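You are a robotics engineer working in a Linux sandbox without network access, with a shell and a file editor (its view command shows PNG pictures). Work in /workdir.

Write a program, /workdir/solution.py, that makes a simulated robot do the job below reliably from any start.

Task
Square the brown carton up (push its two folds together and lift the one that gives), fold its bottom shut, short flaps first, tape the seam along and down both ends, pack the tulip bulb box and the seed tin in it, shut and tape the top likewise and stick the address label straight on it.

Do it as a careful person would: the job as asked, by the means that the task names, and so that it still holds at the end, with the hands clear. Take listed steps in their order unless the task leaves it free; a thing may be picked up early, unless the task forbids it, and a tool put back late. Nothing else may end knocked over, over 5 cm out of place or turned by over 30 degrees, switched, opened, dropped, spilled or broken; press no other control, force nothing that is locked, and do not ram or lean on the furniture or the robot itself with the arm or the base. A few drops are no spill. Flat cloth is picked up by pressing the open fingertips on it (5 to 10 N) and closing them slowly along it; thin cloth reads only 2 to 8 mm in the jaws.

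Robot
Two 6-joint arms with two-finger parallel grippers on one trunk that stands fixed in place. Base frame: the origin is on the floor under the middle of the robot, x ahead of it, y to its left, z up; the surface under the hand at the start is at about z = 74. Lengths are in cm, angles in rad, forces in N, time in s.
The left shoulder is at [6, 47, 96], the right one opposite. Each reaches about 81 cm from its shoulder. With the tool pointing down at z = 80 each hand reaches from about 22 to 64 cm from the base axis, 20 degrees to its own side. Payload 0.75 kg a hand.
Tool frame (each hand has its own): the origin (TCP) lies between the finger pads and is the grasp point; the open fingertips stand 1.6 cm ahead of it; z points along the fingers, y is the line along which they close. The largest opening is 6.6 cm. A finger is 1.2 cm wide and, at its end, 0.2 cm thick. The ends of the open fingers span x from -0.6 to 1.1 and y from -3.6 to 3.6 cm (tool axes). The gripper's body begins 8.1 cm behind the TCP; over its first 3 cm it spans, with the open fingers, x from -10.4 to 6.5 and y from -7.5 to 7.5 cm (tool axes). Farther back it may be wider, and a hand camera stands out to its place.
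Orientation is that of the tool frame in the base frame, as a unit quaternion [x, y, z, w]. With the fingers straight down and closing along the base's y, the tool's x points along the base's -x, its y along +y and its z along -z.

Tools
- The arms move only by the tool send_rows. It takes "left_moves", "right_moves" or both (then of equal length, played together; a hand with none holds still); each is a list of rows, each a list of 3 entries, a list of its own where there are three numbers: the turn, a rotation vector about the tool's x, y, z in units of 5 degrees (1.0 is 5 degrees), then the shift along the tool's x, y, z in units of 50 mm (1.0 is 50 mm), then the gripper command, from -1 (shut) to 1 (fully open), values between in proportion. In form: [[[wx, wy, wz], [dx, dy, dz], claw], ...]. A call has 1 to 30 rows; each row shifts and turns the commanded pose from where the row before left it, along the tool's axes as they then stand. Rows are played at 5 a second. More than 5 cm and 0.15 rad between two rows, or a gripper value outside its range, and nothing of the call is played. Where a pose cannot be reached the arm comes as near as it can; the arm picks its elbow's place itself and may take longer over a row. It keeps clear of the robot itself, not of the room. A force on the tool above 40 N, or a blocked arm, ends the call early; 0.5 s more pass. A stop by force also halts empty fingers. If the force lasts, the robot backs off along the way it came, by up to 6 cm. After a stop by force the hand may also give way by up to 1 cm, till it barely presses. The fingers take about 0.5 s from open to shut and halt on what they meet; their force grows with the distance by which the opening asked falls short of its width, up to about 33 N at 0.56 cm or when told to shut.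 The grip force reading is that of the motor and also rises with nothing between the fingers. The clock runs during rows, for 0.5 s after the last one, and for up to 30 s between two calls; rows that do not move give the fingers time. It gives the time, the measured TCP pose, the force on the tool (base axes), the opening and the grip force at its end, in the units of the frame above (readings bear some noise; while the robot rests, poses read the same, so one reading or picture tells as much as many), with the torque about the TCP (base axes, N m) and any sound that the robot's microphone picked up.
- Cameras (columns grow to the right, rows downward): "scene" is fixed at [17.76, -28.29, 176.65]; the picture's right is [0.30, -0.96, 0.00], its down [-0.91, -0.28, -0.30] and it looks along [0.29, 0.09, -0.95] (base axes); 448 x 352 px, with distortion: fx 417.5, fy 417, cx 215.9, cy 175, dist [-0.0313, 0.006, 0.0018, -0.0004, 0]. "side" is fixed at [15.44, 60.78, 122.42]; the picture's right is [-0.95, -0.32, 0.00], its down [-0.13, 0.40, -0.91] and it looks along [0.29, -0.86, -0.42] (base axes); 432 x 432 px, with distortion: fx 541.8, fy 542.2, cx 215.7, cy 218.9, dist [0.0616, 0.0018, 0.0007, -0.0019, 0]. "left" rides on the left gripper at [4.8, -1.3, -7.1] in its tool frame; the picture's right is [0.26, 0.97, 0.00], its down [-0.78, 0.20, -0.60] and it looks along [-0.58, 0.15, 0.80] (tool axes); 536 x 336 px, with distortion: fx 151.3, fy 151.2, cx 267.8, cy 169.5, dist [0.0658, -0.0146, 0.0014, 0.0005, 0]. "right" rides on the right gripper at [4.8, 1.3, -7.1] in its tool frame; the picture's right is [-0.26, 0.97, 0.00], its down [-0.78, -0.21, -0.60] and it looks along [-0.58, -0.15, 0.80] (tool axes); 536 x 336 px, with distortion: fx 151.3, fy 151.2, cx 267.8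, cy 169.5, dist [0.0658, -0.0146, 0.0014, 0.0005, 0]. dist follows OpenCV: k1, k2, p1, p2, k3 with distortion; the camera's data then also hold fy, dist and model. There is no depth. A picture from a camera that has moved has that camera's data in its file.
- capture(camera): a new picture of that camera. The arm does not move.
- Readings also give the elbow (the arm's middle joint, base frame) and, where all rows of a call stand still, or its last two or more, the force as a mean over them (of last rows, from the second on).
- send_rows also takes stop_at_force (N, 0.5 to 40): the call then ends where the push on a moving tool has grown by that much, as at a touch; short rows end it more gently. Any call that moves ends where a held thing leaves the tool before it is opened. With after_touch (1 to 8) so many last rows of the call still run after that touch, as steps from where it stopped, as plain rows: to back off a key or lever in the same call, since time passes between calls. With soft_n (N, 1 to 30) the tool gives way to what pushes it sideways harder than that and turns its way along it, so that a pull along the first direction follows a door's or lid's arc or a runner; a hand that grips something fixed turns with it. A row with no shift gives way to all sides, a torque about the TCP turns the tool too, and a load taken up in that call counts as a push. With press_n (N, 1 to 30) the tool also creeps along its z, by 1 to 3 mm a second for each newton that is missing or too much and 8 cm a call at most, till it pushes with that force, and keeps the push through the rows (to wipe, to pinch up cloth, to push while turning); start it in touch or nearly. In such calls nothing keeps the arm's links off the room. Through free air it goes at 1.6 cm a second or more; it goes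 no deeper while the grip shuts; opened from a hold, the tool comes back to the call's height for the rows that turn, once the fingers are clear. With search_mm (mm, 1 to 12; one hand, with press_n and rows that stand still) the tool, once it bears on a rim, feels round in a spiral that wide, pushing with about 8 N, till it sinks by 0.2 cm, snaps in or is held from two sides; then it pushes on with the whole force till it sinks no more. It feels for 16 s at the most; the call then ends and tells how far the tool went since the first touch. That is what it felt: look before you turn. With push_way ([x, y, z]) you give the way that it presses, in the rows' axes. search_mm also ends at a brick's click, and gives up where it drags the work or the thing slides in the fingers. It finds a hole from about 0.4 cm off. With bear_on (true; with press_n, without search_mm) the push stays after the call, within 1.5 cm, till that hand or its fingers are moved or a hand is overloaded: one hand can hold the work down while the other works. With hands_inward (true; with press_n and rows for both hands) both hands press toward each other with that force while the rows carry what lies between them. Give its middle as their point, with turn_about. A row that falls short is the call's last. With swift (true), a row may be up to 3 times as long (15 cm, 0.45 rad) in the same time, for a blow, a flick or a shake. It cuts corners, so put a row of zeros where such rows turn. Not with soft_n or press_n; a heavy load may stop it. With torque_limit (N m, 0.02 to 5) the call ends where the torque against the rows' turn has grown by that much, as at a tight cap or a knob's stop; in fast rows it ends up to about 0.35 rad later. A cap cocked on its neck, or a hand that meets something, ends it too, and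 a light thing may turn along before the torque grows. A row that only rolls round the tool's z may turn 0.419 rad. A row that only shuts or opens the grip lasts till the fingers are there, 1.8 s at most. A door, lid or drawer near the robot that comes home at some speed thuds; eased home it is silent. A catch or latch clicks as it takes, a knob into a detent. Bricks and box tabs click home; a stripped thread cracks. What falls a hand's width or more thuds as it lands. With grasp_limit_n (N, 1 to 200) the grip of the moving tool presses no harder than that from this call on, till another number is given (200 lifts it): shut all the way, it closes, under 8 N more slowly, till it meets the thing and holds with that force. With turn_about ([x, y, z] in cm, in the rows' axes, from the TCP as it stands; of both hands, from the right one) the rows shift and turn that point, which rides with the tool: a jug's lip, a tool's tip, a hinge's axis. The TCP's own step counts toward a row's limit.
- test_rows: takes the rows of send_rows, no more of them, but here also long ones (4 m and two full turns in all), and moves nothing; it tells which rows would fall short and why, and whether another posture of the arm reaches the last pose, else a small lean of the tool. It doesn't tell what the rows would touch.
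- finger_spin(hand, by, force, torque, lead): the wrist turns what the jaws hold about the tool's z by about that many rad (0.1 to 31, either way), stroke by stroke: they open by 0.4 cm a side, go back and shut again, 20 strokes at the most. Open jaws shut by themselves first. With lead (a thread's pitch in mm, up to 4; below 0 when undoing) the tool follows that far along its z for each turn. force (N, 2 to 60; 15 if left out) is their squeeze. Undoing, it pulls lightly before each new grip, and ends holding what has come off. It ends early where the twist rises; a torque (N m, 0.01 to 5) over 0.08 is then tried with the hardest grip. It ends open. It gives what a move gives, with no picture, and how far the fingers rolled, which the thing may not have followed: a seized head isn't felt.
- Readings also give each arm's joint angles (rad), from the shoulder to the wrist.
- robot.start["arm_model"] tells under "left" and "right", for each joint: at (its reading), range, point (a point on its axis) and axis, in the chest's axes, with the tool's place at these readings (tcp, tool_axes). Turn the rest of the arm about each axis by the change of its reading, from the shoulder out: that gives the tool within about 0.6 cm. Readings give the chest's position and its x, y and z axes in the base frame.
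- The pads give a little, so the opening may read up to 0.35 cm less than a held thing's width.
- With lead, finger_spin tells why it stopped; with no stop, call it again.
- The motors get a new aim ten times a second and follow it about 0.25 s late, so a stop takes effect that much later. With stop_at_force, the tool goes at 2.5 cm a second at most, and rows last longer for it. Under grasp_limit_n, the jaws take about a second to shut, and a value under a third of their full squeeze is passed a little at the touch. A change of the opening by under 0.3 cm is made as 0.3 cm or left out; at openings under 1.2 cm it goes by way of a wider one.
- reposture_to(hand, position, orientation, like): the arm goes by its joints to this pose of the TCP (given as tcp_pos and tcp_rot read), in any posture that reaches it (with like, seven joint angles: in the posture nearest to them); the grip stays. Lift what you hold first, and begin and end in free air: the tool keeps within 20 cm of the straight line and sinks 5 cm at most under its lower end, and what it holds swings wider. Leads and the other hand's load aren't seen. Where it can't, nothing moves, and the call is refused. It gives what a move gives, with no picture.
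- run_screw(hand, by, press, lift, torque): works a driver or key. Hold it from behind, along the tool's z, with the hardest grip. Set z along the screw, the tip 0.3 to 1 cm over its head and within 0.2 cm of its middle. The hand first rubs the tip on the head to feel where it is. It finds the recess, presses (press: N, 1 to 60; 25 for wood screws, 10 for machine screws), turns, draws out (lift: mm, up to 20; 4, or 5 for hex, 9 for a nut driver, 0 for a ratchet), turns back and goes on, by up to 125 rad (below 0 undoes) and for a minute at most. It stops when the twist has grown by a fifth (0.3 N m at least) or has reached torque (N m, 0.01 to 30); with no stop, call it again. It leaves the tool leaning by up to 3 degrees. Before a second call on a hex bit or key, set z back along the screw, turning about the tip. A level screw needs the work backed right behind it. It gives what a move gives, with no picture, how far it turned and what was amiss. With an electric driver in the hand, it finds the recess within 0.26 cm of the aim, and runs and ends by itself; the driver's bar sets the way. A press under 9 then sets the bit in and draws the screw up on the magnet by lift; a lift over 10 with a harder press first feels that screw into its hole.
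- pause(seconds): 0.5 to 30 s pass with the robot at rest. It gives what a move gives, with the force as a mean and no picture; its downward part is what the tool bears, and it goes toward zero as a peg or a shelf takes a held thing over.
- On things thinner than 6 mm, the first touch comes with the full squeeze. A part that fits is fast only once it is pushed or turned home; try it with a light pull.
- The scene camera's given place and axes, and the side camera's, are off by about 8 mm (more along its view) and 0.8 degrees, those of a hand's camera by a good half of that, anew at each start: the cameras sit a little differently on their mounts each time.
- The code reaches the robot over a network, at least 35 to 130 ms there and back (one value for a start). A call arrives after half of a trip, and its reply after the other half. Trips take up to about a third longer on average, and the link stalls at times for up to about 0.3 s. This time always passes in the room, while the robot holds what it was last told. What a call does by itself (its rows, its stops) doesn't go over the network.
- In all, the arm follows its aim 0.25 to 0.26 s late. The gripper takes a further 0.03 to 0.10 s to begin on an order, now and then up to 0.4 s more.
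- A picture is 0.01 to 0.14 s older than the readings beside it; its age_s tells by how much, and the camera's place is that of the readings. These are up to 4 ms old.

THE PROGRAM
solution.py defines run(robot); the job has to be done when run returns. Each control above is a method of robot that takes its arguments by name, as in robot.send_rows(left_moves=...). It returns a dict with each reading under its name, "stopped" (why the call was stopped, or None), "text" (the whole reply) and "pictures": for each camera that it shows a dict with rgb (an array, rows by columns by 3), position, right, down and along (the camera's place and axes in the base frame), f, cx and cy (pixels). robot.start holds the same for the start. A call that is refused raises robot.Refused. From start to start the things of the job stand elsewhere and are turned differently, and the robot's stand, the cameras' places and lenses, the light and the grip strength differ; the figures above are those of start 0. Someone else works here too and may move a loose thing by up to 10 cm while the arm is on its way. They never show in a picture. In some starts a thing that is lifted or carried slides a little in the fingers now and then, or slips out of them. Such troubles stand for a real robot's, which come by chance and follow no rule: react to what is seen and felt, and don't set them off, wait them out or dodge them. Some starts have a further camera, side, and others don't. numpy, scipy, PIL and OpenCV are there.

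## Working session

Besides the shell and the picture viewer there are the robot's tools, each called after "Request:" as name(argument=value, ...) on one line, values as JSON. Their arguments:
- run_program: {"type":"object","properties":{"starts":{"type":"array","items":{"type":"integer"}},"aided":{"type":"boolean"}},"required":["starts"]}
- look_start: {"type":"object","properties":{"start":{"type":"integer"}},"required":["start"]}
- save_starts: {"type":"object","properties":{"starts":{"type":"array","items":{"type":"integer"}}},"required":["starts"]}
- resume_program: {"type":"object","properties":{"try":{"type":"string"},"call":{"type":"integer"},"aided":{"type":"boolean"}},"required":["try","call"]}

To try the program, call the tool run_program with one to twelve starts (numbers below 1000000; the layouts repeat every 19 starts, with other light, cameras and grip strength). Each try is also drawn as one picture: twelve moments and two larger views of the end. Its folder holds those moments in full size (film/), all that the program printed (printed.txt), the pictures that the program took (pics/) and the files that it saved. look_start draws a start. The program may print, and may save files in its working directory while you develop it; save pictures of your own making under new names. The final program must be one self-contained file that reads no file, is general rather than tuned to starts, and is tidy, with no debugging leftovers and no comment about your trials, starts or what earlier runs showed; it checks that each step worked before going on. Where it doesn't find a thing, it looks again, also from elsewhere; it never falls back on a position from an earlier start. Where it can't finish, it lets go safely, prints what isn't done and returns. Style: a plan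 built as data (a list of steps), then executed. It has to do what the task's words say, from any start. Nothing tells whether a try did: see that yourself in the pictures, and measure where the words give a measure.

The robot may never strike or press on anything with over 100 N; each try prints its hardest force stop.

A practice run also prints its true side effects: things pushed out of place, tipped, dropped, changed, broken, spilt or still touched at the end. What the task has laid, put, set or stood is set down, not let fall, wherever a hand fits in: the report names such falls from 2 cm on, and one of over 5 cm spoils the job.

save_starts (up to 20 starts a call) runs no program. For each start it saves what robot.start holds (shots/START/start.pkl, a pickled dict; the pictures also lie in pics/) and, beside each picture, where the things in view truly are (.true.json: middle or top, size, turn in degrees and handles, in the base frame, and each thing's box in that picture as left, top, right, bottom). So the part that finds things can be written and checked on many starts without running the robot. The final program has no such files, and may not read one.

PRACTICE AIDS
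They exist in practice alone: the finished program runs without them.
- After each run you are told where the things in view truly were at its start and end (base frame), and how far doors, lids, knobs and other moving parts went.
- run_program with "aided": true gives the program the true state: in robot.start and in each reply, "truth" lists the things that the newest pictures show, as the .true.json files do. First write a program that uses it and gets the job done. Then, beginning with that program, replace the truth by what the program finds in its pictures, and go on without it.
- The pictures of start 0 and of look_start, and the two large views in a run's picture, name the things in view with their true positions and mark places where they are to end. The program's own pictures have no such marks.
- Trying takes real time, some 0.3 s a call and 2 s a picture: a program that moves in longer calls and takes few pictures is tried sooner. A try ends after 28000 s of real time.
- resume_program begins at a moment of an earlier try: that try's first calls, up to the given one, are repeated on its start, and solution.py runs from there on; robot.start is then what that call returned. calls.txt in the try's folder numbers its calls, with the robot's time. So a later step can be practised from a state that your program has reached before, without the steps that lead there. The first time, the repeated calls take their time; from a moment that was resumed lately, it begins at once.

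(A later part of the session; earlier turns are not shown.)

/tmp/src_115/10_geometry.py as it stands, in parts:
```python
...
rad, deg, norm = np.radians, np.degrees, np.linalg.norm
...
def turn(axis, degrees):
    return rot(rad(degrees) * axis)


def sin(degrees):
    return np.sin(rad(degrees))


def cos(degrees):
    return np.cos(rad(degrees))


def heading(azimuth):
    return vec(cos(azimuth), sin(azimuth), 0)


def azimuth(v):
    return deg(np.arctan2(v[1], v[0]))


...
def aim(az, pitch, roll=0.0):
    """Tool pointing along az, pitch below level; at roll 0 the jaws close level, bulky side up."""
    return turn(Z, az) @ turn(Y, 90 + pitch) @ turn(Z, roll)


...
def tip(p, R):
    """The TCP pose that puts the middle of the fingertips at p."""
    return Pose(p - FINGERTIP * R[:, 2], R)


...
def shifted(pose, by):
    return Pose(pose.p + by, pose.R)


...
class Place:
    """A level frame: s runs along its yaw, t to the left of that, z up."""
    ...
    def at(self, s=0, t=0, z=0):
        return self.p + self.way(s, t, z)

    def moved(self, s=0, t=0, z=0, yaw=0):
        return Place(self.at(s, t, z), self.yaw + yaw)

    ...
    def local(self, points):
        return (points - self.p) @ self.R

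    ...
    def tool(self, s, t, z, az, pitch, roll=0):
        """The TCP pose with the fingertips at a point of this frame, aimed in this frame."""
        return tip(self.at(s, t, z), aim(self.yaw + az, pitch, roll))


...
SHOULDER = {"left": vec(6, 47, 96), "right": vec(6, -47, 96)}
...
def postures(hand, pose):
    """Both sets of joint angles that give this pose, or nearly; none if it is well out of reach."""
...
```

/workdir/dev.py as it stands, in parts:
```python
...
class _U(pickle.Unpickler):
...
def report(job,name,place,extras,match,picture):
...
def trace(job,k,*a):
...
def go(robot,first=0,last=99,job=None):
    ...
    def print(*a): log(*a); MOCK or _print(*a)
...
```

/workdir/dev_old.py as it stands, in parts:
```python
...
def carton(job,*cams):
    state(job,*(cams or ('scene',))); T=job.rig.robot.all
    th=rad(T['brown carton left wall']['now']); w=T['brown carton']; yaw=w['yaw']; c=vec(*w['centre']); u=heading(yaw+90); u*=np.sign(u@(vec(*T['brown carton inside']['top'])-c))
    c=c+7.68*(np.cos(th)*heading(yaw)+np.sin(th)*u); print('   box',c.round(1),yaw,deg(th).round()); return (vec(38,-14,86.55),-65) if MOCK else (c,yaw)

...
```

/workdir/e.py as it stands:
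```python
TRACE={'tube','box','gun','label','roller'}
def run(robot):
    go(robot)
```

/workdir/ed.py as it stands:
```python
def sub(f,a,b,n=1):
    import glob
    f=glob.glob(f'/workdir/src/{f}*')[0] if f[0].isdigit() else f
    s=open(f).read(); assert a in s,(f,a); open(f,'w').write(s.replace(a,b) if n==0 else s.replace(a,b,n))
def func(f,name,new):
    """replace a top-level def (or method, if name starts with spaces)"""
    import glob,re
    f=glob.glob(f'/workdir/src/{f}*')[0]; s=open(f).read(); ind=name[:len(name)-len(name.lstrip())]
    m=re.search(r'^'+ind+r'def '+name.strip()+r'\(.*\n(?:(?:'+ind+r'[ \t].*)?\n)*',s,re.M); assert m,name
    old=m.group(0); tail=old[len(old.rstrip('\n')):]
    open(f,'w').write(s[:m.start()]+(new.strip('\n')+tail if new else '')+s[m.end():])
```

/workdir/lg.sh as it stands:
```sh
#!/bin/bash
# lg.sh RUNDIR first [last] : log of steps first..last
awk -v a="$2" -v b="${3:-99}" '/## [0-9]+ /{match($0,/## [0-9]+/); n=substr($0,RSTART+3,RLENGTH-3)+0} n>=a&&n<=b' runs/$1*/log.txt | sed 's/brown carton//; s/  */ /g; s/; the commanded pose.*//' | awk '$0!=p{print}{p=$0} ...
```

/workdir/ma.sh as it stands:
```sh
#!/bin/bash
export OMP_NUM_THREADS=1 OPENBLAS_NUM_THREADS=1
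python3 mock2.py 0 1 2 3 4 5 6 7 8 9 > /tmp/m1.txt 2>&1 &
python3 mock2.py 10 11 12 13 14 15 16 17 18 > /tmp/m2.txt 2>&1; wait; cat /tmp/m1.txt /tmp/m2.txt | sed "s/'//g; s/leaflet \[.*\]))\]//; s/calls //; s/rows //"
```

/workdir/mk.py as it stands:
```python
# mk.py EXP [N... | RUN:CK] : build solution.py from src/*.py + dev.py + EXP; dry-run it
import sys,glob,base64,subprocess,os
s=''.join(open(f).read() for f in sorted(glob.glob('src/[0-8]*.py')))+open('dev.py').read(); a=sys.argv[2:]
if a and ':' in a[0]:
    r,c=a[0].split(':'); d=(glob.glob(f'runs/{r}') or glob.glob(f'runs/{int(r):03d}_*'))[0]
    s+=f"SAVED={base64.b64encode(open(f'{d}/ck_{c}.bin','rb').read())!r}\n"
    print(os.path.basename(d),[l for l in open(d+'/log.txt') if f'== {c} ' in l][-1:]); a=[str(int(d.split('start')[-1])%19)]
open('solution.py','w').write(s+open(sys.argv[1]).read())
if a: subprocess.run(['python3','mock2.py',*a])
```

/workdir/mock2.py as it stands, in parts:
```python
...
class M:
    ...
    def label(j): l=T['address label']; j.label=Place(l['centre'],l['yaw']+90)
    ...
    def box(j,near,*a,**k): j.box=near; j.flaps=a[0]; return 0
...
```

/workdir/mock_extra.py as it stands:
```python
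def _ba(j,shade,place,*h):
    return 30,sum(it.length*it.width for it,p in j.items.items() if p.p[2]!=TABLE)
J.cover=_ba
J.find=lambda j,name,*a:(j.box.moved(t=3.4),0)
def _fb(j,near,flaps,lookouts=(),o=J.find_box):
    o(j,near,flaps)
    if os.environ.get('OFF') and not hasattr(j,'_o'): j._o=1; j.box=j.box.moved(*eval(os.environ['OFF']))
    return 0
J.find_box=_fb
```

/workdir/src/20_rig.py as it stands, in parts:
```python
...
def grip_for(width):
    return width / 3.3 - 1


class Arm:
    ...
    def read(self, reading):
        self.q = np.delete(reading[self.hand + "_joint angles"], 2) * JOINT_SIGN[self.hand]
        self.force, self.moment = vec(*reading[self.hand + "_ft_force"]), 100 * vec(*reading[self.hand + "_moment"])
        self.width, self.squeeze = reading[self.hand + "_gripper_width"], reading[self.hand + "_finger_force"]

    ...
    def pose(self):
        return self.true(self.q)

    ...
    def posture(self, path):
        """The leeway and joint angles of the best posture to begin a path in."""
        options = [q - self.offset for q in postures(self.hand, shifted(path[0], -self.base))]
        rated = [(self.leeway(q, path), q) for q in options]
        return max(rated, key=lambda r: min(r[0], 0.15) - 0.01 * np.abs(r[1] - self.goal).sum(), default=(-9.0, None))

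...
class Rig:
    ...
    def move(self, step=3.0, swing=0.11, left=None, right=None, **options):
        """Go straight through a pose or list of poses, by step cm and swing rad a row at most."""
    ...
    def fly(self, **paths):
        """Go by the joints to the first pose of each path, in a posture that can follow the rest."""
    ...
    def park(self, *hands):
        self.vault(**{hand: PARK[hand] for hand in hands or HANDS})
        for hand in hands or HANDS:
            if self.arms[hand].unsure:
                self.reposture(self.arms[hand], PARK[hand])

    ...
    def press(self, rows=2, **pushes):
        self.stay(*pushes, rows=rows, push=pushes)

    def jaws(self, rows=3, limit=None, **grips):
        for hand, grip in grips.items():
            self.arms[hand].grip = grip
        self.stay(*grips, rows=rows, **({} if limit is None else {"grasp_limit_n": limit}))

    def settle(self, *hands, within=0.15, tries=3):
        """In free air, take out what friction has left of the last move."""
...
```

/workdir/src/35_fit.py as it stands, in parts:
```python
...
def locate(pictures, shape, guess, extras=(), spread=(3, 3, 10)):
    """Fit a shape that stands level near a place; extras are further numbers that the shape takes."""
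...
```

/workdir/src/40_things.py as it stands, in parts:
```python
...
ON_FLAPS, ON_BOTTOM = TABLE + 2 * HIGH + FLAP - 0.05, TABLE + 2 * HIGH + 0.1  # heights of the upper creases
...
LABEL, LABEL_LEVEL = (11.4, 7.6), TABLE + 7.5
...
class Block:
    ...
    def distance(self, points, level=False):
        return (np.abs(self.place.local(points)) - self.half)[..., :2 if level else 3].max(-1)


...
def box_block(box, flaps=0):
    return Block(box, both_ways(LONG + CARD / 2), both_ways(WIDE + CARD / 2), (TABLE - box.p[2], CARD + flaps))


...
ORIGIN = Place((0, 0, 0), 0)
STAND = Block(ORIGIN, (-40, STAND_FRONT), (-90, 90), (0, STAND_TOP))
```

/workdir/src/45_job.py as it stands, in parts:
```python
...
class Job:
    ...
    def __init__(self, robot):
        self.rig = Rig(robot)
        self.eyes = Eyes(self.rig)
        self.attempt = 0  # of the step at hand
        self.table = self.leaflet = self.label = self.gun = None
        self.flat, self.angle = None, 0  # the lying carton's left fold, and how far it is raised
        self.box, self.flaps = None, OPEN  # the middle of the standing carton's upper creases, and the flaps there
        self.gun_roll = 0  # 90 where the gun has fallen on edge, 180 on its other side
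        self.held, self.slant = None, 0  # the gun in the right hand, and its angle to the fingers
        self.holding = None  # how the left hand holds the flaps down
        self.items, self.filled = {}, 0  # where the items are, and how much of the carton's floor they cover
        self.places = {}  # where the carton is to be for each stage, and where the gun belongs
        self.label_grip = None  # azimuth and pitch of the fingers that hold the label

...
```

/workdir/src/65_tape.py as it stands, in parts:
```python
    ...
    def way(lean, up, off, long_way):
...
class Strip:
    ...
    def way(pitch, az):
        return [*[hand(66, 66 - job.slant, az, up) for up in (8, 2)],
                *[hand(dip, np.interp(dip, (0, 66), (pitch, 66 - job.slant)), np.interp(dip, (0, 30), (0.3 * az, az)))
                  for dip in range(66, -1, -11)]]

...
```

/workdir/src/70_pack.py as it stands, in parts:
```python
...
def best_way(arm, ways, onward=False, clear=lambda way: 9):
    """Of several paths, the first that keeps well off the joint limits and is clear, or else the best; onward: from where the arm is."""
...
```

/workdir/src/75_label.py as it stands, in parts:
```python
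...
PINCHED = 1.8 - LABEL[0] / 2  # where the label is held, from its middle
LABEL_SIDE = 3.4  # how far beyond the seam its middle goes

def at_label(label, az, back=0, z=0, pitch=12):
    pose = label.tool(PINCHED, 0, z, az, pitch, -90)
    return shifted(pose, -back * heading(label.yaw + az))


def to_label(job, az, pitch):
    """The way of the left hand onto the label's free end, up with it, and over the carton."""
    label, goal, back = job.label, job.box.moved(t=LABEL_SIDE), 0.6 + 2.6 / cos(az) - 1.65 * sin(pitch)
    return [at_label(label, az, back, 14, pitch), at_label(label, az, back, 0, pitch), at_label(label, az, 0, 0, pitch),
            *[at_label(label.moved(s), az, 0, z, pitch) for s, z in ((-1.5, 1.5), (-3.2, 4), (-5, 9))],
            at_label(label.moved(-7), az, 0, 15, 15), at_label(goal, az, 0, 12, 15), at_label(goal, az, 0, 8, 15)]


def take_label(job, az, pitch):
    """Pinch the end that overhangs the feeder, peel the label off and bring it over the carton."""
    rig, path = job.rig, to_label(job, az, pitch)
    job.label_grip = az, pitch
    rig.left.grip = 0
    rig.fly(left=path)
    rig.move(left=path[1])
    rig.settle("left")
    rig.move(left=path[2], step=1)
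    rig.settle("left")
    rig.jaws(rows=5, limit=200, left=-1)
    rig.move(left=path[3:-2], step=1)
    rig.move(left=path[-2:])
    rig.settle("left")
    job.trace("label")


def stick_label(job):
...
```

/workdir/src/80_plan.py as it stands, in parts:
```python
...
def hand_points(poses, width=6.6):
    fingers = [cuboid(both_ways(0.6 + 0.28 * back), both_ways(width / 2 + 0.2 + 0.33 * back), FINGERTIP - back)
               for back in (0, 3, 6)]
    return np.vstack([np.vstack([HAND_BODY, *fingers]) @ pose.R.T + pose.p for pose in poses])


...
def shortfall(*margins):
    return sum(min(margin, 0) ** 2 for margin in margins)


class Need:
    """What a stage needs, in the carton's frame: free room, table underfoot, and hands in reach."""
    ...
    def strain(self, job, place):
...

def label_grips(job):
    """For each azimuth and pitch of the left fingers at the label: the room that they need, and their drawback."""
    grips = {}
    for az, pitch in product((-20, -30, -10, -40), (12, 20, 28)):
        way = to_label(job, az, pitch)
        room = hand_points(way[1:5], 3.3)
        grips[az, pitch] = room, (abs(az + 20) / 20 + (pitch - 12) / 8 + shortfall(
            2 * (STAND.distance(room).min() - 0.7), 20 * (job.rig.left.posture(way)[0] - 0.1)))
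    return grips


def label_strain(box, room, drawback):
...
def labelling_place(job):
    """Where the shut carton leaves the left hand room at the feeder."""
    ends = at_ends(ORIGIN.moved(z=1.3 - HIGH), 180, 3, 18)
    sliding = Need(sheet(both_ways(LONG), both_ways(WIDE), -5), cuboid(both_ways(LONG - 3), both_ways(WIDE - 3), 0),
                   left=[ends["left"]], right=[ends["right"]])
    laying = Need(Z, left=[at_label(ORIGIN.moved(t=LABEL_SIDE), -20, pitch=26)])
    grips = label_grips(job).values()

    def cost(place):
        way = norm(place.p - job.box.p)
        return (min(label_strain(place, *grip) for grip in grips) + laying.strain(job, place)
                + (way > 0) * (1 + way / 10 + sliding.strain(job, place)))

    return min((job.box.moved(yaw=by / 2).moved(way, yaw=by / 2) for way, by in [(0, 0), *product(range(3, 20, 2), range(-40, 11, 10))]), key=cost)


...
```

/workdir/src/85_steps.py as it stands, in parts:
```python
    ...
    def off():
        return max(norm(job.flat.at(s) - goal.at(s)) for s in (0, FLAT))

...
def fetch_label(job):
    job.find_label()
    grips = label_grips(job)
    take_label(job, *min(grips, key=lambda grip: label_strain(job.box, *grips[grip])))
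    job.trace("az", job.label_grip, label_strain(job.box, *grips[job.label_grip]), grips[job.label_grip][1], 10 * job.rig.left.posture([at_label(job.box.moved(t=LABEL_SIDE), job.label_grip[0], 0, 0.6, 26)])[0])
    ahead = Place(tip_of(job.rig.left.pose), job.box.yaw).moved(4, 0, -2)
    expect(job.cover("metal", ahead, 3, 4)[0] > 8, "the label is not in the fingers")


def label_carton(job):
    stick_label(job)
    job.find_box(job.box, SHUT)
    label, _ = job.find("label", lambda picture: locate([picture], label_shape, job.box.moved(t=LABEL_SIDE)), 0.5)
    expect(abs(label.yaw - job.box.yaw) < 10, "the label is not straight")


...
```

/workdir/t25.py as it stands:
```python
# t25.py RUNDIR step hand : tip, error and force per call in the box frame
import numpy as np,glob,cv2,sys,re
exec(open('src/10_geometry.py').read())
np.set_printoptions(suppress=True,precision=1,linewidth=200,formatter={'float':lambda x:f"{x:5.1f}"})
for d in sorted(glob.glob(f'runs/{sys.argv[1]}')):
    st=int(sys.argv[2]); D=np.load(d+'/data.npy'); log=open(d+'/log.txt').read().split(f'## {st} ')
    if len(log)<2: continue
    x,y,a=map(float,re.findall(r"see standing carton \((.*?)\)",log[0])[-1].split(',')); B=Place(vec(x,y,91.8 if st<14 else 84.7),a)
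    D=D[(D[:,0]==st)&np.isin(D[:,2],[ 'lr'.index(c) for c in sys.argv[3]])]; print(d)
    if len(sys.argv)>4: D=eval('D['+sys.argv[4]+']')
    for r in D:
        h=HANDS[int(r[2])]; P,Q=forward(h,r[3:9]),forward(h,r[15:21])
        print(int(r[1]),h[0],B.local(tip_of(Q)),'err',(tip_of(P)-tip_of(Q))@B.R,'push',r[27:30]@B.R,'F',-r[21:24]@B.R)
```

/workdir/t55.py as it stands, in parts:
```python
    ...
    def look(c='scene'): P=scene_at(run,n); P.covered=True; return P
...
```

```bash
cd /workdir && cp -r src /tmp/src_118 && cat > /tmp/p1.py <<'E'
from ed import *
func('75','at_label','''
def at_label(label, az, back=0, z=0, pitch=12):
    """The fingers come at the label's end from az, and pitch about that edge so as not to twist it."""
    return tip(label.at(PINCHED, 0, z) - back * heading(label.yaw + az), turn(label.way(0, 1), pitch) @ aim(label.yaw + az, 0, -90))
''')
func('75','stick_label','''
def lay_label(job, goal):
    """Lower the label onto the carton, anew where it is seen to lie askew; give the place that was aimed at."""
    rig, az, place = job.rig, job.label_grip[0], goal
    for last in (False, False, True):
        rig.move(left=[at_label(place, az, 0, *stage) for stage in ((3, 22), (0.5, 31))], step=0.8, hold=1)
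        job.trace("label")
        seen, _, match = locate([job.eyes.look()], label_shape, goal.moved(z=0.4))
        job.report("label", seen, (), match, None)
        if last or match < 0.5 or abs(seen.yaw - goal.yaw) < 4.5 and abs(goal.local(seen.p)[1]) < 1:
            return place
        rig.move(left=at_label(place, az, 0, 7, 15), step=1.2)
        place = goal.moved(*seen.local(place.p)[:2], 0, place.yaw - seen.yaw)
        rig.move(left=at_label(place, az, 0, 7, 15))
        rig.settle("left")


def stick_label(job):
    """Lay the label on the far half of the top. The right fingers dab it down, and hold the carton while the left ones peel off."""
    rig, goal = job.rig, job.box.moved(t=LABEL_SIDE)

    def left(back, z, pitch):
        return at_label(place.moved(-back), job.label_grip[0], 0, z, pitch)

    def right(s, z):
        return goal.tool(s, 0, z, 180, 76 if s > 6 else 65)

    def dab(s, force=12):
        rig.move(right=[shifted(rig.right.target, 1.2 * Z), right(s, 1.5)], push={"right": 0 * Z})
        rig.move(right=right(s, 0.4), step=0.6)
        rig.press(right=-force * Z)

    rig.right.grip = grip_for(4.2)
    rig.fly(right=[right(14, 14), right(8, 0), right(-5, 0)])
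    place = lay_label(job, goal)
    rig.move(right=right(4.7, 3))
    rig.settle("right")
    for s in (4.7, 2.2, -0.3):
        dab(s)
    dab(8, 16)
    job.trace("label")
    anchor = rig.right.pose.p
    peel = best_way(rig.left, ([left(0.3, 1.2, pitch), left(4, 1.2, pitch), left(9, 3, 35), left(14, 14, 30)] for pitch in (56, 50, 44, 38)), True)
    for _ in range(3):
        rig.move(left=peel[0], grip={"left": grip_for(1.5)}, swing=0.07, hold=1)
        job.trace("label")
        rig.move(left=peel[1], step=0.5)
        job.trace("label")
        job.trace("az", norm(rig.right.pose.p - anchor), deg(np.arcsin(peel[0].R[2, 2])))
        if norm(rig.right.pose.p - anchor) < 1:
            break
    rig.move(left=peel[2:], step=2)
    for s in (-2.6, -4.9):
        dab(s)
    rig.move(right=[right(-4.9, 3), right(5, 14)], push={"right": 0 * Z})
    rig.park()
    job.trace("label")
''')
sub('80','laying = Need(Z, left=[at_label(ORIGIN.moved(t=LABEL_SIDE), -20, pitch=26)])','laying = Need(Z, left=[at_label(ORIGIN.moved(t=LABEL_SIDE), -20, pitch=pitch) for pitch in (31, 44)])')
E
PYTHONPATH=. python3 /tmp/p1.py; python3 mk.py e.py; P=1 ./ma.sh > /tmp/new.txt; cut -c1-230 /tmp/new.txt | head -60
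```

```text
0 425 3046 15s {7.stand_carton r stand: 0.5, 25.take_label l box: 0.0, 26.back_off l room5: 0.01, 26.let_go l room5: 0.01}    places {gun: (40.0,-61.4,-7), flat: (38.0,-10.0,-95), bottom: (38.7,-12.0,-61), packing: (37.3,-3.0,-66)
1 425 3059 15s {7.stand_carton r stand: 0.6, 25.take_label l box: 0.2, 26.back_off l room5: 0.01, 26.let_go l room5: 0.01}    places {gun: (40.0,-63.4,10), flat: (38.0,-12.0,-90), bottom: (37.7,-12.6,-62), packing: (37.3,-3.0,-66)
2 423 3022 14s {25.take_label l box: 0.4, 26.lay_label l room5: 0.01, 26.let_go l room5: 0.01}    places {gun: (29.8,-53.1,-2), flat: (32.0,-6.0,-92), bottom: (34.1,-13.3,-69), packing: (30.9,-6.5,-85), top: (32.8,-10.6,-77)} from
3 430 3065 14s {7.stand_carton r stand: 0.5, 26.stick_label l room5: 0.0}    places {gun: (34.5,-53.9,17), flat: (34.0,0.0,-83), bottom: (37.2,-11.7,-62), packing: (37.3,-3.0,-66), top: (37.8,-10.3,-65)} from (50.8,-5.4,-101)     
4 415 2972 14s {7.stand_carton r stand: 0.5, 14.go r gun: 0.4, 26.stick_label l room5: 0.01}    places {gun: (39.4,-52.2,25), flat: (38.0,1.2,-96), bottom: (37.2,-11.7,-62), packing: (37.3,-3.0,-66), top: (39.3,-10.6,-60)} from (3
5 400 2879 14s {7.stand_carton r stand: 0.5}    places {gun: (33.7,-59.8,11), flat: (36.0,-6.0,-83), bottom: (37.2,-11.7,-62), packing: (37.3,-3.0,-66), top: (37.8,-10.3,-65)} from (37.6,-10.1,-83)     az 3.7    az 4.7    pinch [1
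6 430 3033 15s {7.stand_carton r stand: 0.3, 26.stick_label l room5: 0.0}    places {gun: (28.4,-55.6,-5), flat: (34.0,-4.0,-82), bottom: (37.2,-11.7,-62), packing: (34.6,-4.6,-73), top: (39.3,-10.6,-60)} from (35.0,-10.4,-82)    
7 430 3078 15s {26.stick_label l room5: 0.0}    places {gun: (28.3,-53.4,31), flat: (32.0,4.0,-88), bottom: (38.2,-11.2,-61), packing: (37.3,-3.0,-66), top: (39.3,-10.6,-60)} from (35.4,0.1,-88)     az 0.97    az 3.64    pinch [18
8 430 3041 15s {7.stand_carton r stand: 0.5, 26.stick_label l room5: 0.0}    places {gun: (27.3,-56.6,0), flat: (34.0,-4.0,-81), bottom: (37.2,-11.7,-62), packing: (34.6,-4.6,-73), top: (36.8,-10.8,-66)} from (37.2,-9.5,-81)     a
9 416 3004 14s {7.stand_carton r stand: 0.7, 26.stick_label l room5: 0.0}    places {gun: (39.1,-54.9,4), flat: (36.6,-2.6,-85), bottom: (37.2,-11.7,-62), packing: (37.3,-3.0,-66), top: (39.3,-10.6,-60)} from (36.6,-2.6,-85)     a
10 431 3092 16s {26.stick_label l room5: 0.01}    places {gun: (34.3,-51.2,10), flat: (36.0,2.0,-74), bottom: (37.2,-11.7,-62), packing: (37.3,-3.0,-66), top: (39.3,-10.6,-60)} from (28.0,-3.5,-74)     az 3.98    az 3.98    pinch 
11 429 3097 15s {2.carry l feeder: -0.1}    places {gun: (30.0,-68.4,10), flat: (34.0,-12.0,-90), bottom: (34.1,-13.3,-69), packing: (32.8,-5.6,-79), top: (32.8,-10.6,-77)} from (35.0,-16.3,-90)     az -0.08    az 3.63    pinch [1
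12 429 3026 14s {26.stick_label l room5: 0.01}    places {gun: (34.5,-60.4,18), flat: (34.0,-6.0,-94), bottom: (37.2,-11.7,-62), packing: (34.6,-4.6,-73), top: (37.8,-10.3,-65)} from (47.8,4.7,-100)     az 2.96    az 3.79    pinch
13 432 3070 14s {6.overbend_carton l feeder: 0.2, 10.shift_hold l room1: 0.01, 10.shift_hold l room2: 0.01, 12.shift_hold l room2: 0.01, 12.shift_hold l room1: 0.01, 26.stick_label l room5: 0.01}    places {gun: (29.1,-63.6,13), f
14 430 3099 14s {7.stand_carton r stand: 0.3, 26.stick_label l room5: 0.0}    places {gun: (34.0,-70.8,38), flat: (34.0,-12.0,-79), bottom: (37.7,-12.6,-62), packing: (34.6,-4.6,-73), top: (36.8,-10.8,-66)} from (32.2,-17.8,-61)  
15 428 3126 14s {26.stick_label l room5: 0.01}    places {gun: (34.2,-48.0,-8), flat: (42.0,0.0,-103), bottom: (37.2,-11.7,-62), packing: (37.3,-3.0,-66), top: (37.8,-10.3,-65)} from (45.3,-1.1,-109)     az 4.72    az 5.8    pinch
16 399 3001 14s {14.go l stand: 0.6, 14.turn_over l stand: 0.6, 26.stick_label l room5: 0.01}    places {gun: (40.0,-58.4,10), flat: (44.0,-6.0,-90), bottom: (38.7,-12.0,-61), packing: (39.0,-1.9,-60), top: (39.3,-10.6,-60)} from 
17 430 3029 16s {6.overbend_carton l feeder: 0.1, 14.go l feeder: -0.1, 14.turn_over l feeder: 0.0, 17.shift_carton l feeder: 0.2, 25.take_label l stand: -0.2, 26.stick_label l room5: 0.0}    places {gun: (28.7,-56.1,10), flat: (4
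18 428 3121 15s {7.stand_carton r stand: 0.5, 26.lay_label l room5: 0.01, 26.let_go l room5: 0.01, 26.back_off l room5: 0.02}    places {gun: (38.1,-51.6,10), flat: (38.0,-2.0,-91), bottom: (37.2,-11.7,-62), packing: (37.3,-3.0,-6
```

```bash
cd /workdir && cat > t58.py <<'E'
import glob
exec(''.join(open(f).read() for f in sorted(glob.glob('src/[0-8]*.py'))))
np.set_printoptions(suppress=True,precision=2,linewidth=200)
L=Place((55,4,LABEL_LEVEL),5)
for p in (at_label(L,-20),at_label(L.moved(-7),-20,0,15,15)): print('feeder',*postures('left',p))
for B in ((39.3,-10.6,-60),(41,-21,-69),(40.8,-14.6,-83)):
  G=Place((*B[:2],ON_BOTTOM),B[2]).moved(t=3.4); print(B, azimuth(G.at(-4)-SHOULDER['left']).round())
  for az in (-20,-30):
    for z,p in ((8,15),(.5,31),(1.2,44),(1.2,56)): a=postures('left',at_label(G,az,0,z,p)); print(az,z,p,*([a[0],a[1][3:]] if a else []))
E
python3 t58.py
```

```text
feeder [-0.99  0.9   1.6   2.2   0.93  2.01] [-0.99  0.9   1.6  -0.94 -0.93 -1.13]
feeder [-1.13  0.46  1.77  1.83  0.86  2.38] [-1.13  0.46  1.77 -1.31 -0.86 -0.76]
(39.3, -10.6, -60) -57.0
-20 8 15 [-0.8   0.6   1.69 -2.13  0.71  0.76] [ 1.02 -0.71 -2.38]
-20 0.5 31 [-0.81  0.7   1.59 -1.76  0.56  0.36] [ 1.38 -0.56 -2.78]
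-20 1.2 44 [-0.83  0.69  1.43 -1.09  0.57 -0.38] [ 2.05 -0.57  2.76]
-20 1.2 56 [-0.84  0.75  1.22 -0.68  0.78 -0.86] [ 2.46 -0.78  2.28]
-30 8 15 [-0.74  0.67  1.57 -1.87  0.87  0.56] [ 1.27 -0.87 -2.58]
-30 0.5 31 [-0.75  0.78  1.47 -1.57  0.77  0.22] [ 1.57 -0.77 -2.93]
-30 1.2 44 [-0.77  0.77  1.32 -1.15  0.8  -0.32] [ 2.   -0.8   2.82]
-30 1.2 56 [-0.78  0.83  1.11 -0.84  0.96 -0.73] [ 2.3  -0.96  2.42]
(41, -21, -69) -60.0
-20 8 15 [-0.86  0.95  0.99 -1.63  0.69  0.19] [ 1.51 -0.69 -2.95]
-20 0.5 31 [-0.87  1.09  0.79 -1.15  0.7  -0.32] [ 1.99 -0.7   2.82]
-20 1.2 44 [-0.88  1.31  0.2  -0.67  1.06 -0.94] [ 2.48 -1.06  2.2 ]
-20 1.2 56
-30 8 15 [-0.81  1.1   0.71 -1.47  0.91 -0.  ] [ 1.67 -0.91  3.14]
-30 0.5 31 [-0.82  1.33  0.33 -1.08  1.   -0.49] [ 2.07 -1.    2.65]
-30 1.2 44
-30 1.2 56
(40.8, -14.6, -83) -57.0
-20 8 15 [-0.71  0.98  0.94 -1.48  1.05  0.17] [ 1.66 -1.05 -2.97]
-20 0.5 31 [-0.74  1.1   0.77 -1.15  1.03 -0.14] [ 1.99 -1.03  3.  ]
-20 1.2 44 [-0.77  1.23  0.37 -0.82  1.24 -0.58] [ 2.32 -1.24  2.56]
-20 1.2 56
-30 8 15 [-0.69  1.2   0.5  -1.37  1.28 -0.06] [ 1.77 -1.28  3.08]
-30 0.5 31 [-0.71  1.4   0.2  -1.1   1.34 -0.38] [ 2.04 -1.34  2.76]
-30 1.2 44
-30 1.2 56
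```

```bash
cd /workdir && cat > /tmp/p1.py <<'E'
from ed import *
func('75','to_label','''
def to_label(label, az, pitch):
    """The way of the left hand onto the label's free end, and up with it."""
    back = 0.6 + 2.6 / cos(az) - 1.65 * sin(pitch)
    return [at_label(label, az, back, 14, pitch), at_label(label, az, back, 0, pitch),
            *[at_label(label.moved(s), az, 0, z, pitch) for s, z in ((0, 0), (-1.5, 1.5), (-3.2, 4), (-5, 9), (-7, 15))]]


def to_carton(box, az):
    """The way down onto the carton with the label, and on to the steepest pitch that is needed there."""
    return [at_label(box.moved(t=LABEL_SIDE), az, 0, *stage) for stage in ((16, 15), (8, 15), (0.5, 31), (1.2, 44))]
''')
func('75','take_label','''
def take_label(job, az, pitch):
    """Pinch the end that overhangs the feeder, peel the label off and bring it over the carton."""
    rig, path, onward = job.rig, to_label(job.label, az, pitch), to_carton(job.box, az)
    job.label_skew, rig.left.grip = az, 0
    rig.fly(left=path)
    rig.move(left=path[1])
    rig.settle("left")
    rig.move(left=path[2], step=1)
    rig.settle("left")
    rig.jaws(rows=5, limit=200, left=-1)
    rig.move(left=path[3:], step=1)
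    rig.fly(left=onward)
    rig.move(left=onward[1])
    rig.settle("left")
    job.trace("label")
''')
sub('75','job.label_grip[0]','job.label_skew',0)
sub('45','self.label_grip = None  # azimuth and pitch of the fingers that hold the label','self.label_skew = 0  # of the fingers that hold the label')
sub('80','way = to_label(job, az, pitch)','way = to_label(job.label, az, pitch)')
sub('85','''    take_label(job, *min(grips, key=lambda grip: label_strain(job.box, *grips[grip])))
    job.trace("az", job.label_grip, label_strain(job.box, *grips[job.label_grip]), grips[job.label_grip][1], 10 * job.rig.left.posture([at_label(job.box.moved(t=LABEL_SIDE), job.label_grip[0], 0, 0.6, 26)])[0])
''','''    grip = min(grips, key=lambda grip: label_strain(job, job.box, *grip))
    job.trace("az", grip[:2], label_strain(job, job.box, *grip), grip[3], job.rig.left.posture(to_carton(job.box, grip[0]))[0])
    take_label(job, *grip[:2])
''')
func('80','label_grips','''
def label_grips(job):
    """Azimuths and pitches of the left fingers at the label, each with the room that it needs and its drawback."""
    grips = []
    for az, pitch in product((-20, -30, -10, -40), (12, 20, 28, 34)):
        way = to_label(job.label, az, pitch)
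        room = hand_points(way[1:5], 3.3)
        grips.append((az, pitch, room, abs(az + 15) / 20 + (pitch - 12) / 8 + shortfall(
            2 * (STAND.distance(room).min() - 0.7), 20 * (job.rig.left.posture(way)[0] - 0.1))))
    return grips
''')
func('80','label_strain','''
def label_strain(job, box, az, pitch, room, drawback):
    return drawback + shortfall(box_block(box).distance(room).min() - 1.5) + Need(Z, left=to_carton(ORIGIN, az)[2:]).strain(job, box)
''')
sub('80','''    laying = Need(Z, left=[at_label(ORIGIN.moved(t=LABEL_SIDE), -20, pitch=pitch) for pitch in (31, 44)])
    grips = label_grips(job).values()
''','''    grips = label_grips(job)
''')
sub('80','''        return (min(label_strain(place, *grip) for grip in grips) + laying.strain(job, place)
                + (way > 0) * (1 + way / 10 + sliding.strain(job, place)))''','''        return min(label_strain(job, place, *grip) for grip in grips) + (way > 0) * (1 + way / 10 + sliding.strain(job, place))''')
E
PYTHONPATH=. python3 /tmp/p1.py; python3 mk.py e.py; P=1 ./ma.sh > /tmp/new.txt; sed 's/places.*az \[\(.*\)az \[/ \1 | /' /tmp/new.txt | sed 's/7.stand_carton r stand: 0.[0-9],*//' | cut -c1-330; grep -n "label" mock2.py mock_extra.py | cut -c1-200
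```

```text
0 431 3078 14s { 25.take_label l box: 0.0}     0. 0. 0.] 0.0     | -40  12] 1.99 1.25 0.35    az 0.0 -39.43
1 431 3092 14s { 25.take_label l box: 0.2}     0. 0. 0.] 0.0     | -40  12] 1.51 1.25 0.35    az 0.0 -39.43
2 430 3056 15s {25.take_label l box: 0.4}     0. 0. 0.] 0.0     | -40  12] 1.71 1.25 0.28    az 0.0 -39.43
3 432 3084 14s {}     0. 0. 0.] 0.0     | -20  12] 0.25 0.25 0.38    az 0.0 -51.17
4 417 2995 15s { 14.go r gun: 0.4}     0. 0. 0.] 0.0     | -20  12] 0.25 0.25 0.34    az 0.0 -51.17
5 448 3176 15s { 24.shift_carton l room6: -0.03, 25.take_label l box: 0.2}     8.97 0.78 0.  ] 10.0     | -30  12] 0.95 0.75 0.22    az 0.0 -41.56
6 434 3122 15s {}     0. 0. 0.] 0.0     | -20  20] 1.25 1.25 0.34    az 0.0 -51.17
7 432 3104 15s {}     0. 0. 0.] 0.0     | -20  12] 0.25 0.25 0.34    az 0.0 -51.17
8 432 3055 15s {}     0. 0. 0.] 0.0     | -30  12] 0.75 0.75 0.43    az 0.0 -45.89
9 418 3029 14s {}     0. 0. 0.] 0.0     | -20  12] 0.25 0.25 0.34    az 0.0 -51.17
10 433 3111 15s {}     0. 0. 0.] 0.0     | -20  12] 0.25 0.25 0.34    az 0.0 -51.17
11 449 3166 14s {2.carry l feeder: -0.1}      9. -0.  0.] 0.0     | -20  12] 0.25 0.25 0.2    az 0.0 -46.04
12 433 3112 14s {}     0. 0. 0.] 0.0     | -20  20] 1.25 1.25 0.38    az 0.0 -51.17
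13 434 3080 14s {6.overbend_carton l feeder: 0.2, 10.shift_hold l room1: 0.01, 10.shift_hold l room2: 0.01, 12.shift_hold l room2: 0.01, 12.shift_hold l room1: 0.01}     0. 0. 0.] 0.0     | -20  20] 1.71 1.25 0.42    az 0.0 -51.17
14 432 3122 15s {}     0. 0. 0.] 0.0     | -30  12] 0.8 0.75 0.43    az 0.0 -45.89
15 430 3149 15s {}     0. 0. 0.] 0.0     | -20  12] 0.25 0.25 0.38    az 0.0 -51.17
16 401 3021 15s {14.go l stand: 0.6, 14.turn_over l stand: 0.6}     0. 0. 0.] 0.0     | -20  12] 0.35 0.25 0.34    az 0.0 -51.17
17 434 3108 15s {6.overbend_carton l feeder: 0.1, 14.go l feeder: -0.1, 14.turn_over l feeder: 0.0, 17.shift_carton l feeder: 0.2, 25.take_label l stand: 0.4}     0. 0. 0.] 0.0     | -10  34] 3.42 3.42 0.31    az 0.0 -54.73
18 434 3141 14s {}      4.98 -0.44  0.  ] -10.0     | -20  12] 0.29 0.25 0.26    az 0.0 -46.04
mock2.py:37:                if j and j.label and j.gun and j.leaflet is not None:
mock2.py:40:                    if w!='take_label': B['feeder']=feeder_blocks(j.label)
mock2.py:41:                    else: B['feeder']=feeder_blocks(j.label)[:1]; B['box']=[Block(j.box,both_ways(LONG+0.2),both_ways(WIDE+0.2),(-11,0.3))]
mock2.py:46:                        if d<(0.7 if w!='take_label' or n!='feeder' else -0.2):
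mock2.py:69:    def label(j): l=T['address label']; j.label=Place(l['centre'],l['yaw']+90)
mock2.py:72:    J.find_lying_carton=lying; J.find_item=item; J.find_label=label; J.find_gun=gun; J.confirm_item=lambda j,it:0; J.find_gun_in_hand=lambda j:0
```

```bash
cd /workdir && cat > /tmp/p1.py <<'E'
from ed import *
sub('80','hand_points(way[1:5], 3.3)','hand_points(way[1:6], 3.3)')
sub('80','abs(az + 15) / 20 + (pitch - 12) / 8','((az + 15) / 15) ** 2 + (pitch - 12) / 8')
sub('75','(-3.2, 4), (-5, 9), (-7, 15))','(-3.2, 4), (-4.6, 9), (-5.5, 15))')
E
PYTHONPATH=. python3 /tmp/p1.py; cat > e2.py <<'E'
TRACE={'tube','box','gun','label','roller'}
def run(robot): go(robot,25,27)
E
grep "== 2[456]" runs/118_start90/log.txt runs/116_start32/log.txt;  python3 mk.py e2.py 118_start90:25
```

```text
runs/118_start90/log.txt:== 24 call 687 t 1014
runs/118_start90/log.txt:== 25 call 687 t 1014
runs/118_start90/log.txt:== 26 call 702 t 1037
runs/116_start32/log.txt:== 24 call 819 t 1229
runs/116_start32/log.txt:== 25 call 819 t 1229
runs/116_start32/log.txt:== 26 call 835 t 1256
14 calls 40 rows 190 1s {}
118_start90 ['== 25 call 687 t 1014\n']
```

Request:
resume_program(try="118_start90", call=687, aided=true)

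```text
start 90: the program ran to its end; ended at 1100 s after 82 calls; force stops 0; side effects: order label is still touched; picture: runs/119_start90/film.png
truly, at the start (base frame, cm): brown carton middle [37.4, -27.1, 74.2], turned -61.0 degrees; tulip bulb box middle [37.4, -5.8, 77.5], turned 174.0 degrees; brown carton inside top [33.5, -29.3, 81.8], turned -61.0 degrees; seed tin middle [35.1, 8.0, 77.7], turned -84.0 degrees; address label middle [53.0, -3.2, 81.5], turned -120.0 degrees; label feeder middle [55.2, -4.5, 77.7], turned -120.0 degrees; brown carton left top flap middle [43.4, -20.4, 74.8], turned to 0.0 degrees (shut 90.0, open 0.0); brown carton left wall middle [35.9, -24.5, 74.8], turned to 2.0 degrees (shut 90.0, open 0.0); brown carton front top flap middle [45.2, -22.9, 74.2], turned to 0.0 degrees (shut 90.0, open 0.0); brown carton left bottom flap middle [28.5, -28.6, 74.8], turned to 0.0 degrees (shut 90.0, open 0.0); brown carton front bottom flap middle [29.6, -31.4, 74.2], turned to 0.0 degrees (shut 90.0, open 0.0); brown carton back wall middle [44.6, -40.3, 75.1], turned to 178.0 degrees (shut 90.0, open 0.0); brown carton back bottom flap middle [36.8, -44.5, 75.1], turned to 0.0 degrees (shut 90.0, open 0.0); brown carton right wall middle [46.0, -42.9, 74.4], turned to 2.0 degrees (shut 90.0, open 0.0); brown carton right bottom flap middle [38.6, -47.0, 74.4], turned to -0.0 degrees (shut 90.0, open 0.0); brown carton back top flap middle [52.4, -36.0, 75.1], turned to 0.0 degrees (shut 90.0, open 0.0)
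truly, at the end (base frame, cm): brown carton middle [42.1, -8.1, 79.2], turned -67.0 degrees; tulip bulb box middle [34.9, -11.5, 78.0], turned -161.0 degrees; brown carton inside top [35.0, -11.1, 74.8], turned -67.0 degrees; seed tin middle [34.0, -5.5, 78.5], turned 76.0 degrees; address label middle [4.5, 28.7, 144.7], turned -175.0 degrees
truly, parts that move: brown carton left top flap turns from 90 (shut) to 0 (open) degrees: 0 at the start, -3.1 to 98.5 on the way, 90 at the end; brown carton left wall turns from 90 (shut) to 0 (open) degrees: 2 at the start, 2 to 135 on the way, 88.5 at the end; brown carton front top flap turns from 90 (shut) to 0 (open) degrees: 0 at the start, 0 to 90.3 on the way, 90.3 at the end; brown carton left bottom flap turns from 90 (shut) to 0 (open) degrees: 0 at the start, 0 to 95.3 on the way, 89.7 at the end; brown carton front bottom flap turns from 90 (shut) to 0 (open) degrees: 0 at the start, 0 to 90.3 on the way, 90 at the end; brown carton back wall turns from 90 (shut) to 0 (open) degrees: 178 at the start, 45 to 178 on the way, 91.5 at the end; brown carton back bottom flap turns from 90 (shut) to 0 (open) degrees: 0 at the start, -7 to 90.4 on the way, 90 at the end; brown carton right wall turns from 90 (shut) to 0 (open) degrees: 2 at the start, 2 to 135 on the way, 88.5 at the end
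Trouble with 'peel the label off the feeder': the left arm cannot change its posture
Trouble with letting go: the left arm cannot change its posture
Trouble with letting go: the left arm cannot change its posture
Trouble with letting go: the left arm cannot change its posture
Trouble with letting go: the left arm cannot change its posture
Trouble with letting go: the left arm cannot change its posture
Trouble with letting go: the left arm cannot change its posture
GAVE UP at 25
```

```bash
cd /workdir; W=150 ./lg.sh 119_start90 25 26; python3 t25.py 119_start90 26 lr 2>&1| cut -c1-110| sed -n 1,40p; echo; W=170 ./lg.sh 118_start79 11 13 | grep -v "^ *\[[-0-9. ]*\] \[\|^RIP" | head -70
```

```text
## 25 peel the label off the feeder
 see label (53.8,-2.9,-30) m=1.00 #688 err [0.8 0.3] 0
 az [-30 12] 1.0 1.0 0.43
 REFUSED 701 reposture_to left [ 0.74 0.25 0. 1.92 -0.53 -0.6 2. ] [ 0.76 0.43 0. 1.53 1.66 0.94 -0.36] it found no way there; nothing moved
 REFUSED 703 reposture_to left [ 0.75 0.33 0. 1.71 -0.52 -0.6 2. ] [ 0.76 0.43 0. 1.53 1.66 0.94 -0.36] it found no way there; nothing moved
 REFUSED 705 reposture_to left [ 0.76 0.38 0. 1.62 -0.53 -0.6 2. ] [ 0.76 0.43 0. 1.53 1.66 0.94 -0.36] it found no way there; nothing moved
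 REFUSED 707 reposture_to left [ 0.76 0.4 0. 1.58 -0.52 -0.6 1.99] [ 0.76 0.43 0. 1.53 1.66 0.94 -0.36] it found no way there; nothing moved
Trouble with 'peel the label off the feeder': the left arm cannot change its posture
 REFUSED 711 reposture_to left [ 0.72 0.27 0. 1.75 -0.55 -0.65 2.01] [ 0.35 -0.97 0. 2.25 -0. 1.55 0.35] it found no way there; nothing moved
 REFUSED 713 reposture_to left [ 0.54 -0.36 0. 2. -0.54 -0.65 2. ] [ 0.35 -0.97 0. 2.25 -0. 1.55 0.35] it found no way there; nothing moved
 REFUSED 715 reposture_to left [ 0.45 -0.69 0. 2.13 -0.55 -0.65 2. ] [ 0.35 -0.97 0. 2.25 -0. 1.55 0.35] it found no way there; nothing moved
 REFUSED 717 reposture_to left [ 0.4 -0.84 0. 2.19 -0.55 -0.65 2. ] [ 0.35 -0.97 0. 2.25 -0. 1.55 0.35] it found no way there; nothing moved
Trouble with letting go: the left arm cannot change its posture
 REFUSED 721 reposture_to left [ 0.13 -1.06 0. 2.31 -0.71 -0.77 2.31] [ 0.35 -0.97 0. 2.25 -0. 1.55 0.35] it found no way there; nothing moved
 REFUSED 723 reposture_to left [ 0.22 -1.01 0. 2.28 -0.72 -0.78 2.33] [ 0.35 -0.97 0. 2.25 -0. 1.55 0.35] it found no way there; nothing moved
 REFUSED 725 reposture_to left [ 0.27 -1. 0. 2.26 -0.72 -0.78 2.33] [ 0.35 -0.97 0. 2.25 -0. 1.55 0.35] it found no way there; nothing moved
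 REFUSED 727 reposture_to left [ 0.32 -0.99 0. 2.26 -0.71 -0.77 2.32] [ 0.35 -0.97 0. 2.25 -0. 1.55 0.35] it found no way there; nothing moved
Trouble with letting go: the left arm cannot change its posture
 REFUSED 732 reposture_to left [-0.15 -1.1 0. 2.33 -0.81 -1.09 2.74] [ 0.35 -0.97 0. 2.25 -0. 1.55 0.35] it found no way there; nothing moved
 REFUSED 734 reposture_to left [ 0.11 -1.03 0. 2.29 -0.8 -1.08 2.72] [ 0.35 -0.97 0. 2.25 -0. 1.55 0.35] it found no way there; nothing moved
 REFUSED 736 reposture_to left [ 0.23 -1.01 0. 2.27 -0.79 -1.08 2.72] [ 0.35 -0.97 0. 2.25 -0. 1.55 0.35] it found no way there; nothing moved
 REFUSED 738 reposture_to left [ 0.29 -1. 0. 2.26 -0.8 -1.08 2.72] [ 0.35 -0.97 0. 2.25 -0. 1.55 0.35] it found no way there; nothing moved
Trouble with letting go: the left arm cannot change its posture
 REFUSED 742 reposture_to left [ 0.33 -1. 0. 2.25 -0.8 -1.08 2.72] [ 0.35 -0.97 0. 2.25 -0. 1.55 0.35] it found no way there; nothing moved
 REFUSED 744 reposture_to left [ 0.35 -0.99 0. 2.24 -0.8 -1.08 2.7 ] [ 0.35 -0.97 0. 2.25 -0. 1.55 0.35] it found no way there; nothing moved
 REFUSED 746 reposture_to left [ 0.34 -0.99 0. 2.24 -0.8 -1.09 2.73] [ 0.35 -0.97 0. 2.25 -0. 1.55 0.35] it found no way there; nothing moved
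 REFUSED 748 reposture_to left [ 0.36 -0.98 0. 2.24 -0.8 -1.08 2.72] [ 0.35 -0.97 0. 2.25 -0. 1.55 0.35] it found no way there; nothing moved
Trouble with letting go: the left arm cannot change its posture
 REFUSED 753 reposture_to left [-0.15 -1.04 0. 2.31 -0.74 -1.45 3.03] [ 0.35 -0.97 0. 2.25 -0. 1.55 0.35] it found no way there; nothing moved
 REFUSED 755 reposture_to left [ 0.09 -1. 0. 2.27 -0.74 -1.45 3.05] [ 0.35 -0.97 0. 2.25 -0. 1.55 0.35] it found no way there; nothing moved
 REFUSED 757 reposture_to left [ 0.22 -0.99 0. 2.26 -0.74 -1.45 3.05] [ 0.35 -0.97 0. 2.25 -0. 1.55 0.35] it found no way there; nothing moved
 REFUSED 759 reposture_to left [ 0.27 -0.99 0. 2.25 -0.74 -1.45 3.06] [ 0.35 -0.97 0. 2.25 -0. 1.55 0.35] it found no way there; nothing moved
Trouble with letting go: the left arm cannot change its posture
 REFUSED 762 reposture_to left [ 0.32 -1. 0. 2.25 -0.74 -1.44 3.04] [ 0.35 -0.97 0. 2.25 -0. 1.55 0.35] it found no way there; nothing moved
 REFUSED 764 reposture_to left [ 0.33 -0.99 0. 2.24 -0.74 -1.44 3.04] [ 0.35 -0.97 0. 2.25 -0. 1.55 0.35] it found no way there; nothing moved
 REFUSED 766 reposture_to left [ 0.35 -0.99 0. 2.24 -0.74 -1.44 3.03] [ 0.35 -0.97 0. 2.25 -0. 1.55 0.35] it found no way there; nothing moved
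 REFUSED 768 reposture_to left [ 0.33 -0.98 0. 2.24 -0.74 -1.46 3.05] [ 0.35 -0.97 0. 2.25 -0. 1.55 0.35] it found no way there; nothing moved
Trouble with letting go: the left arm cannot change its posture
GAVE UP at 25

## 11 take the tape gun
 see standing carton (37.1,-11.9,-59) [ 1.2 90. 90. 90. 90. 0. 0.3] m=0.82 #321 | backB=90 frontB=90 frontT=4 leftB=90 leftW=88 rightB=90 c=[ 36.6 -12.2 86.6] yaw=-59 ez=
 see tape gun (36.8,-55.0,16) [-0. -0.] m=0.76 #321
 [ 330 ['stopped in row 5 (right hand): the held thing left the tool
Trouble with 'take the tape gun': stopped in row 5 (right hand): the held thing left the tool
## 11 take the tape gun
 see standing carton (37.1,-11.8,-59) [ 1.3 90. 90. 90. 90. 0. 0.3] m=0.85 #337 | backB=90 frontB=89 leftB=90 leftW=88 rightB=90 c=[ 36.8 -12.1 86.6] yaw=-59 ez=0.00 a=[ 
 see tape gun (36.5,-55.9,16) [-0. -0.] m=0.76 #337
 see held [26.9 0.9 0.2 -0. 0.9 -0.9] m=0.37 #346 true 27.6 [ 0.3 0.3 -0.4] roller err [-0.3 -0.1 0.9]
 see held [30.6 0.9 0.3 0. 1.3 -1. ] m=0.53 #350 true 30.6 [ 0.4 0.3 -0.4] roller err [-0. -0.2 0.6]
 see held [32.1 0.8 0.3 0. 0.8 -0.8] m=0.53 #354 true 32.3 [ 0.3 0.4 -0.4] roller err [-0.1 0. 0.7]
== 12 call 354 t 558
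## 12 tape the bottom
Trouble with 'tape the bottom': the blade did not cut the tape
SNAP gun [49.6, -51.2, 101.9] 12.0 73 [77.2, 108.6]
 r tip [ 51.2 -50.8 101.3] err [-0.11 -0.1 0.18] [-0.8 -0.4 0.1] F [ 0. -0. -1.] w 2.17
 gun [35.9, -55.7, 76.9] 17.0 1 [73.9, 79.9]
 r tip [ 36.9 -55. 76. ] err [ 0.65 -0.33 0.46] [-0.5 -1.3 0.3] F [-4. 1. 7.] w 2.17
## 11 take the tape gun
 see standing carton (37.1,-11.7,-59) [ 1. 90. 90. 90. 90. 0. 0.3] m=0.74 #464 | backB=90 backT=3 frontB=90 leftB=90 leftW=88 rightB=90 c=[ 36.9 -11.9 86.6] yaw=-59 ez=0.
 see tape gun (37.4,-55.3,18) [-0. -0.] m=0.73 #464
 see held [29.2 0.4 0.2 0.1 1.7 -1.3] m=0.40 #473 true 29.2 [-0.2 0.3 -0.3] roller err [ 0. -0.1 0.6]
 see held [29.7 0.4 0.2 0.1 1.7 -1.3] m=0.41 #477 true 29.8 [-0.2 0.2 -0.4] roller err [-0. -0.3 0.7]
 [ 479 ['heard: thud', 'stopped in row 14 (right hand): the held thing left the tool
Trouble with 'take the tape gun': stopped in row 14 (right hand): the held thing left the tool
## 11 take the tape gun
 see standing carton (37.0,-11.7,-59) [ 1. 90. 90. 90. 90. 0. 0.3] m=0.75 #485 | backB=90 frontB=90 leftB=90 leftW=88 rightB=90 c=[ 36.9 -11.9 86.6] yaw=-59 ez=0.00 a=[ 0
 see tape gun (33.4,-27.9,161) [ 0. -0.] m=0.00 #485
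 see tape gun (34.1,-28.3,-19) [176.7 -0.1] m=0.62 #489
 see held [64.4 -0.4 0.2 1.5 1.7 0.4] m=0.56 #502 true 67.4 [-1. 0.2 1.5] roller err [0. 0.4 1.2]
## 12 tape the bottom
SNAP, RIP [-6.5 2.9 1.2] [-6.5 3.3 1.8] [-4. 1. 16.] 2.17 true [-5.9 -0.2 1.5] lean -4 Mz -2
SNAP == 13 call 604 t 838
## 13 put the tape gun back
 [ 606 ['heard: thud', 'stopped in row 5 (right hand): the held thing left the tool
Trouble with 'put the tape gun back': stopped in row 5 (right hand): the held thing left the tool
## 13 put the tape gun back
 see tape gun (40.5,-32.8,-25) [ 0. -0.] m=0.00 #615
 see tape gun (40.0,-31.6,-11) [-90. 27.] m=0.32 #619
Trouble with 'put the tape gun back': the tape gun is not to be seen
## 13 put the tape gun back
 see tape gun (40.4,-32.8,-24) [ 0. -0.] m=0.00 #623
 see tape gun (40.0,-31.6,-11) [-89.8 26.7] m=0.32 #627
Trouble with 'put the tape gun back': the tape gun is not to be seen
## 13 put the tape gun back
 see tape gun (40.3,-32.8,-23) [ 0. -0.] m=0.00 #631
 see tape gun (40.0,-31.6,-11) [-89.9 27. ] m=0.33 #635
Trouble with 'put the tape gun back': the tape gun is not to be seen
GAVE UP at 13
```

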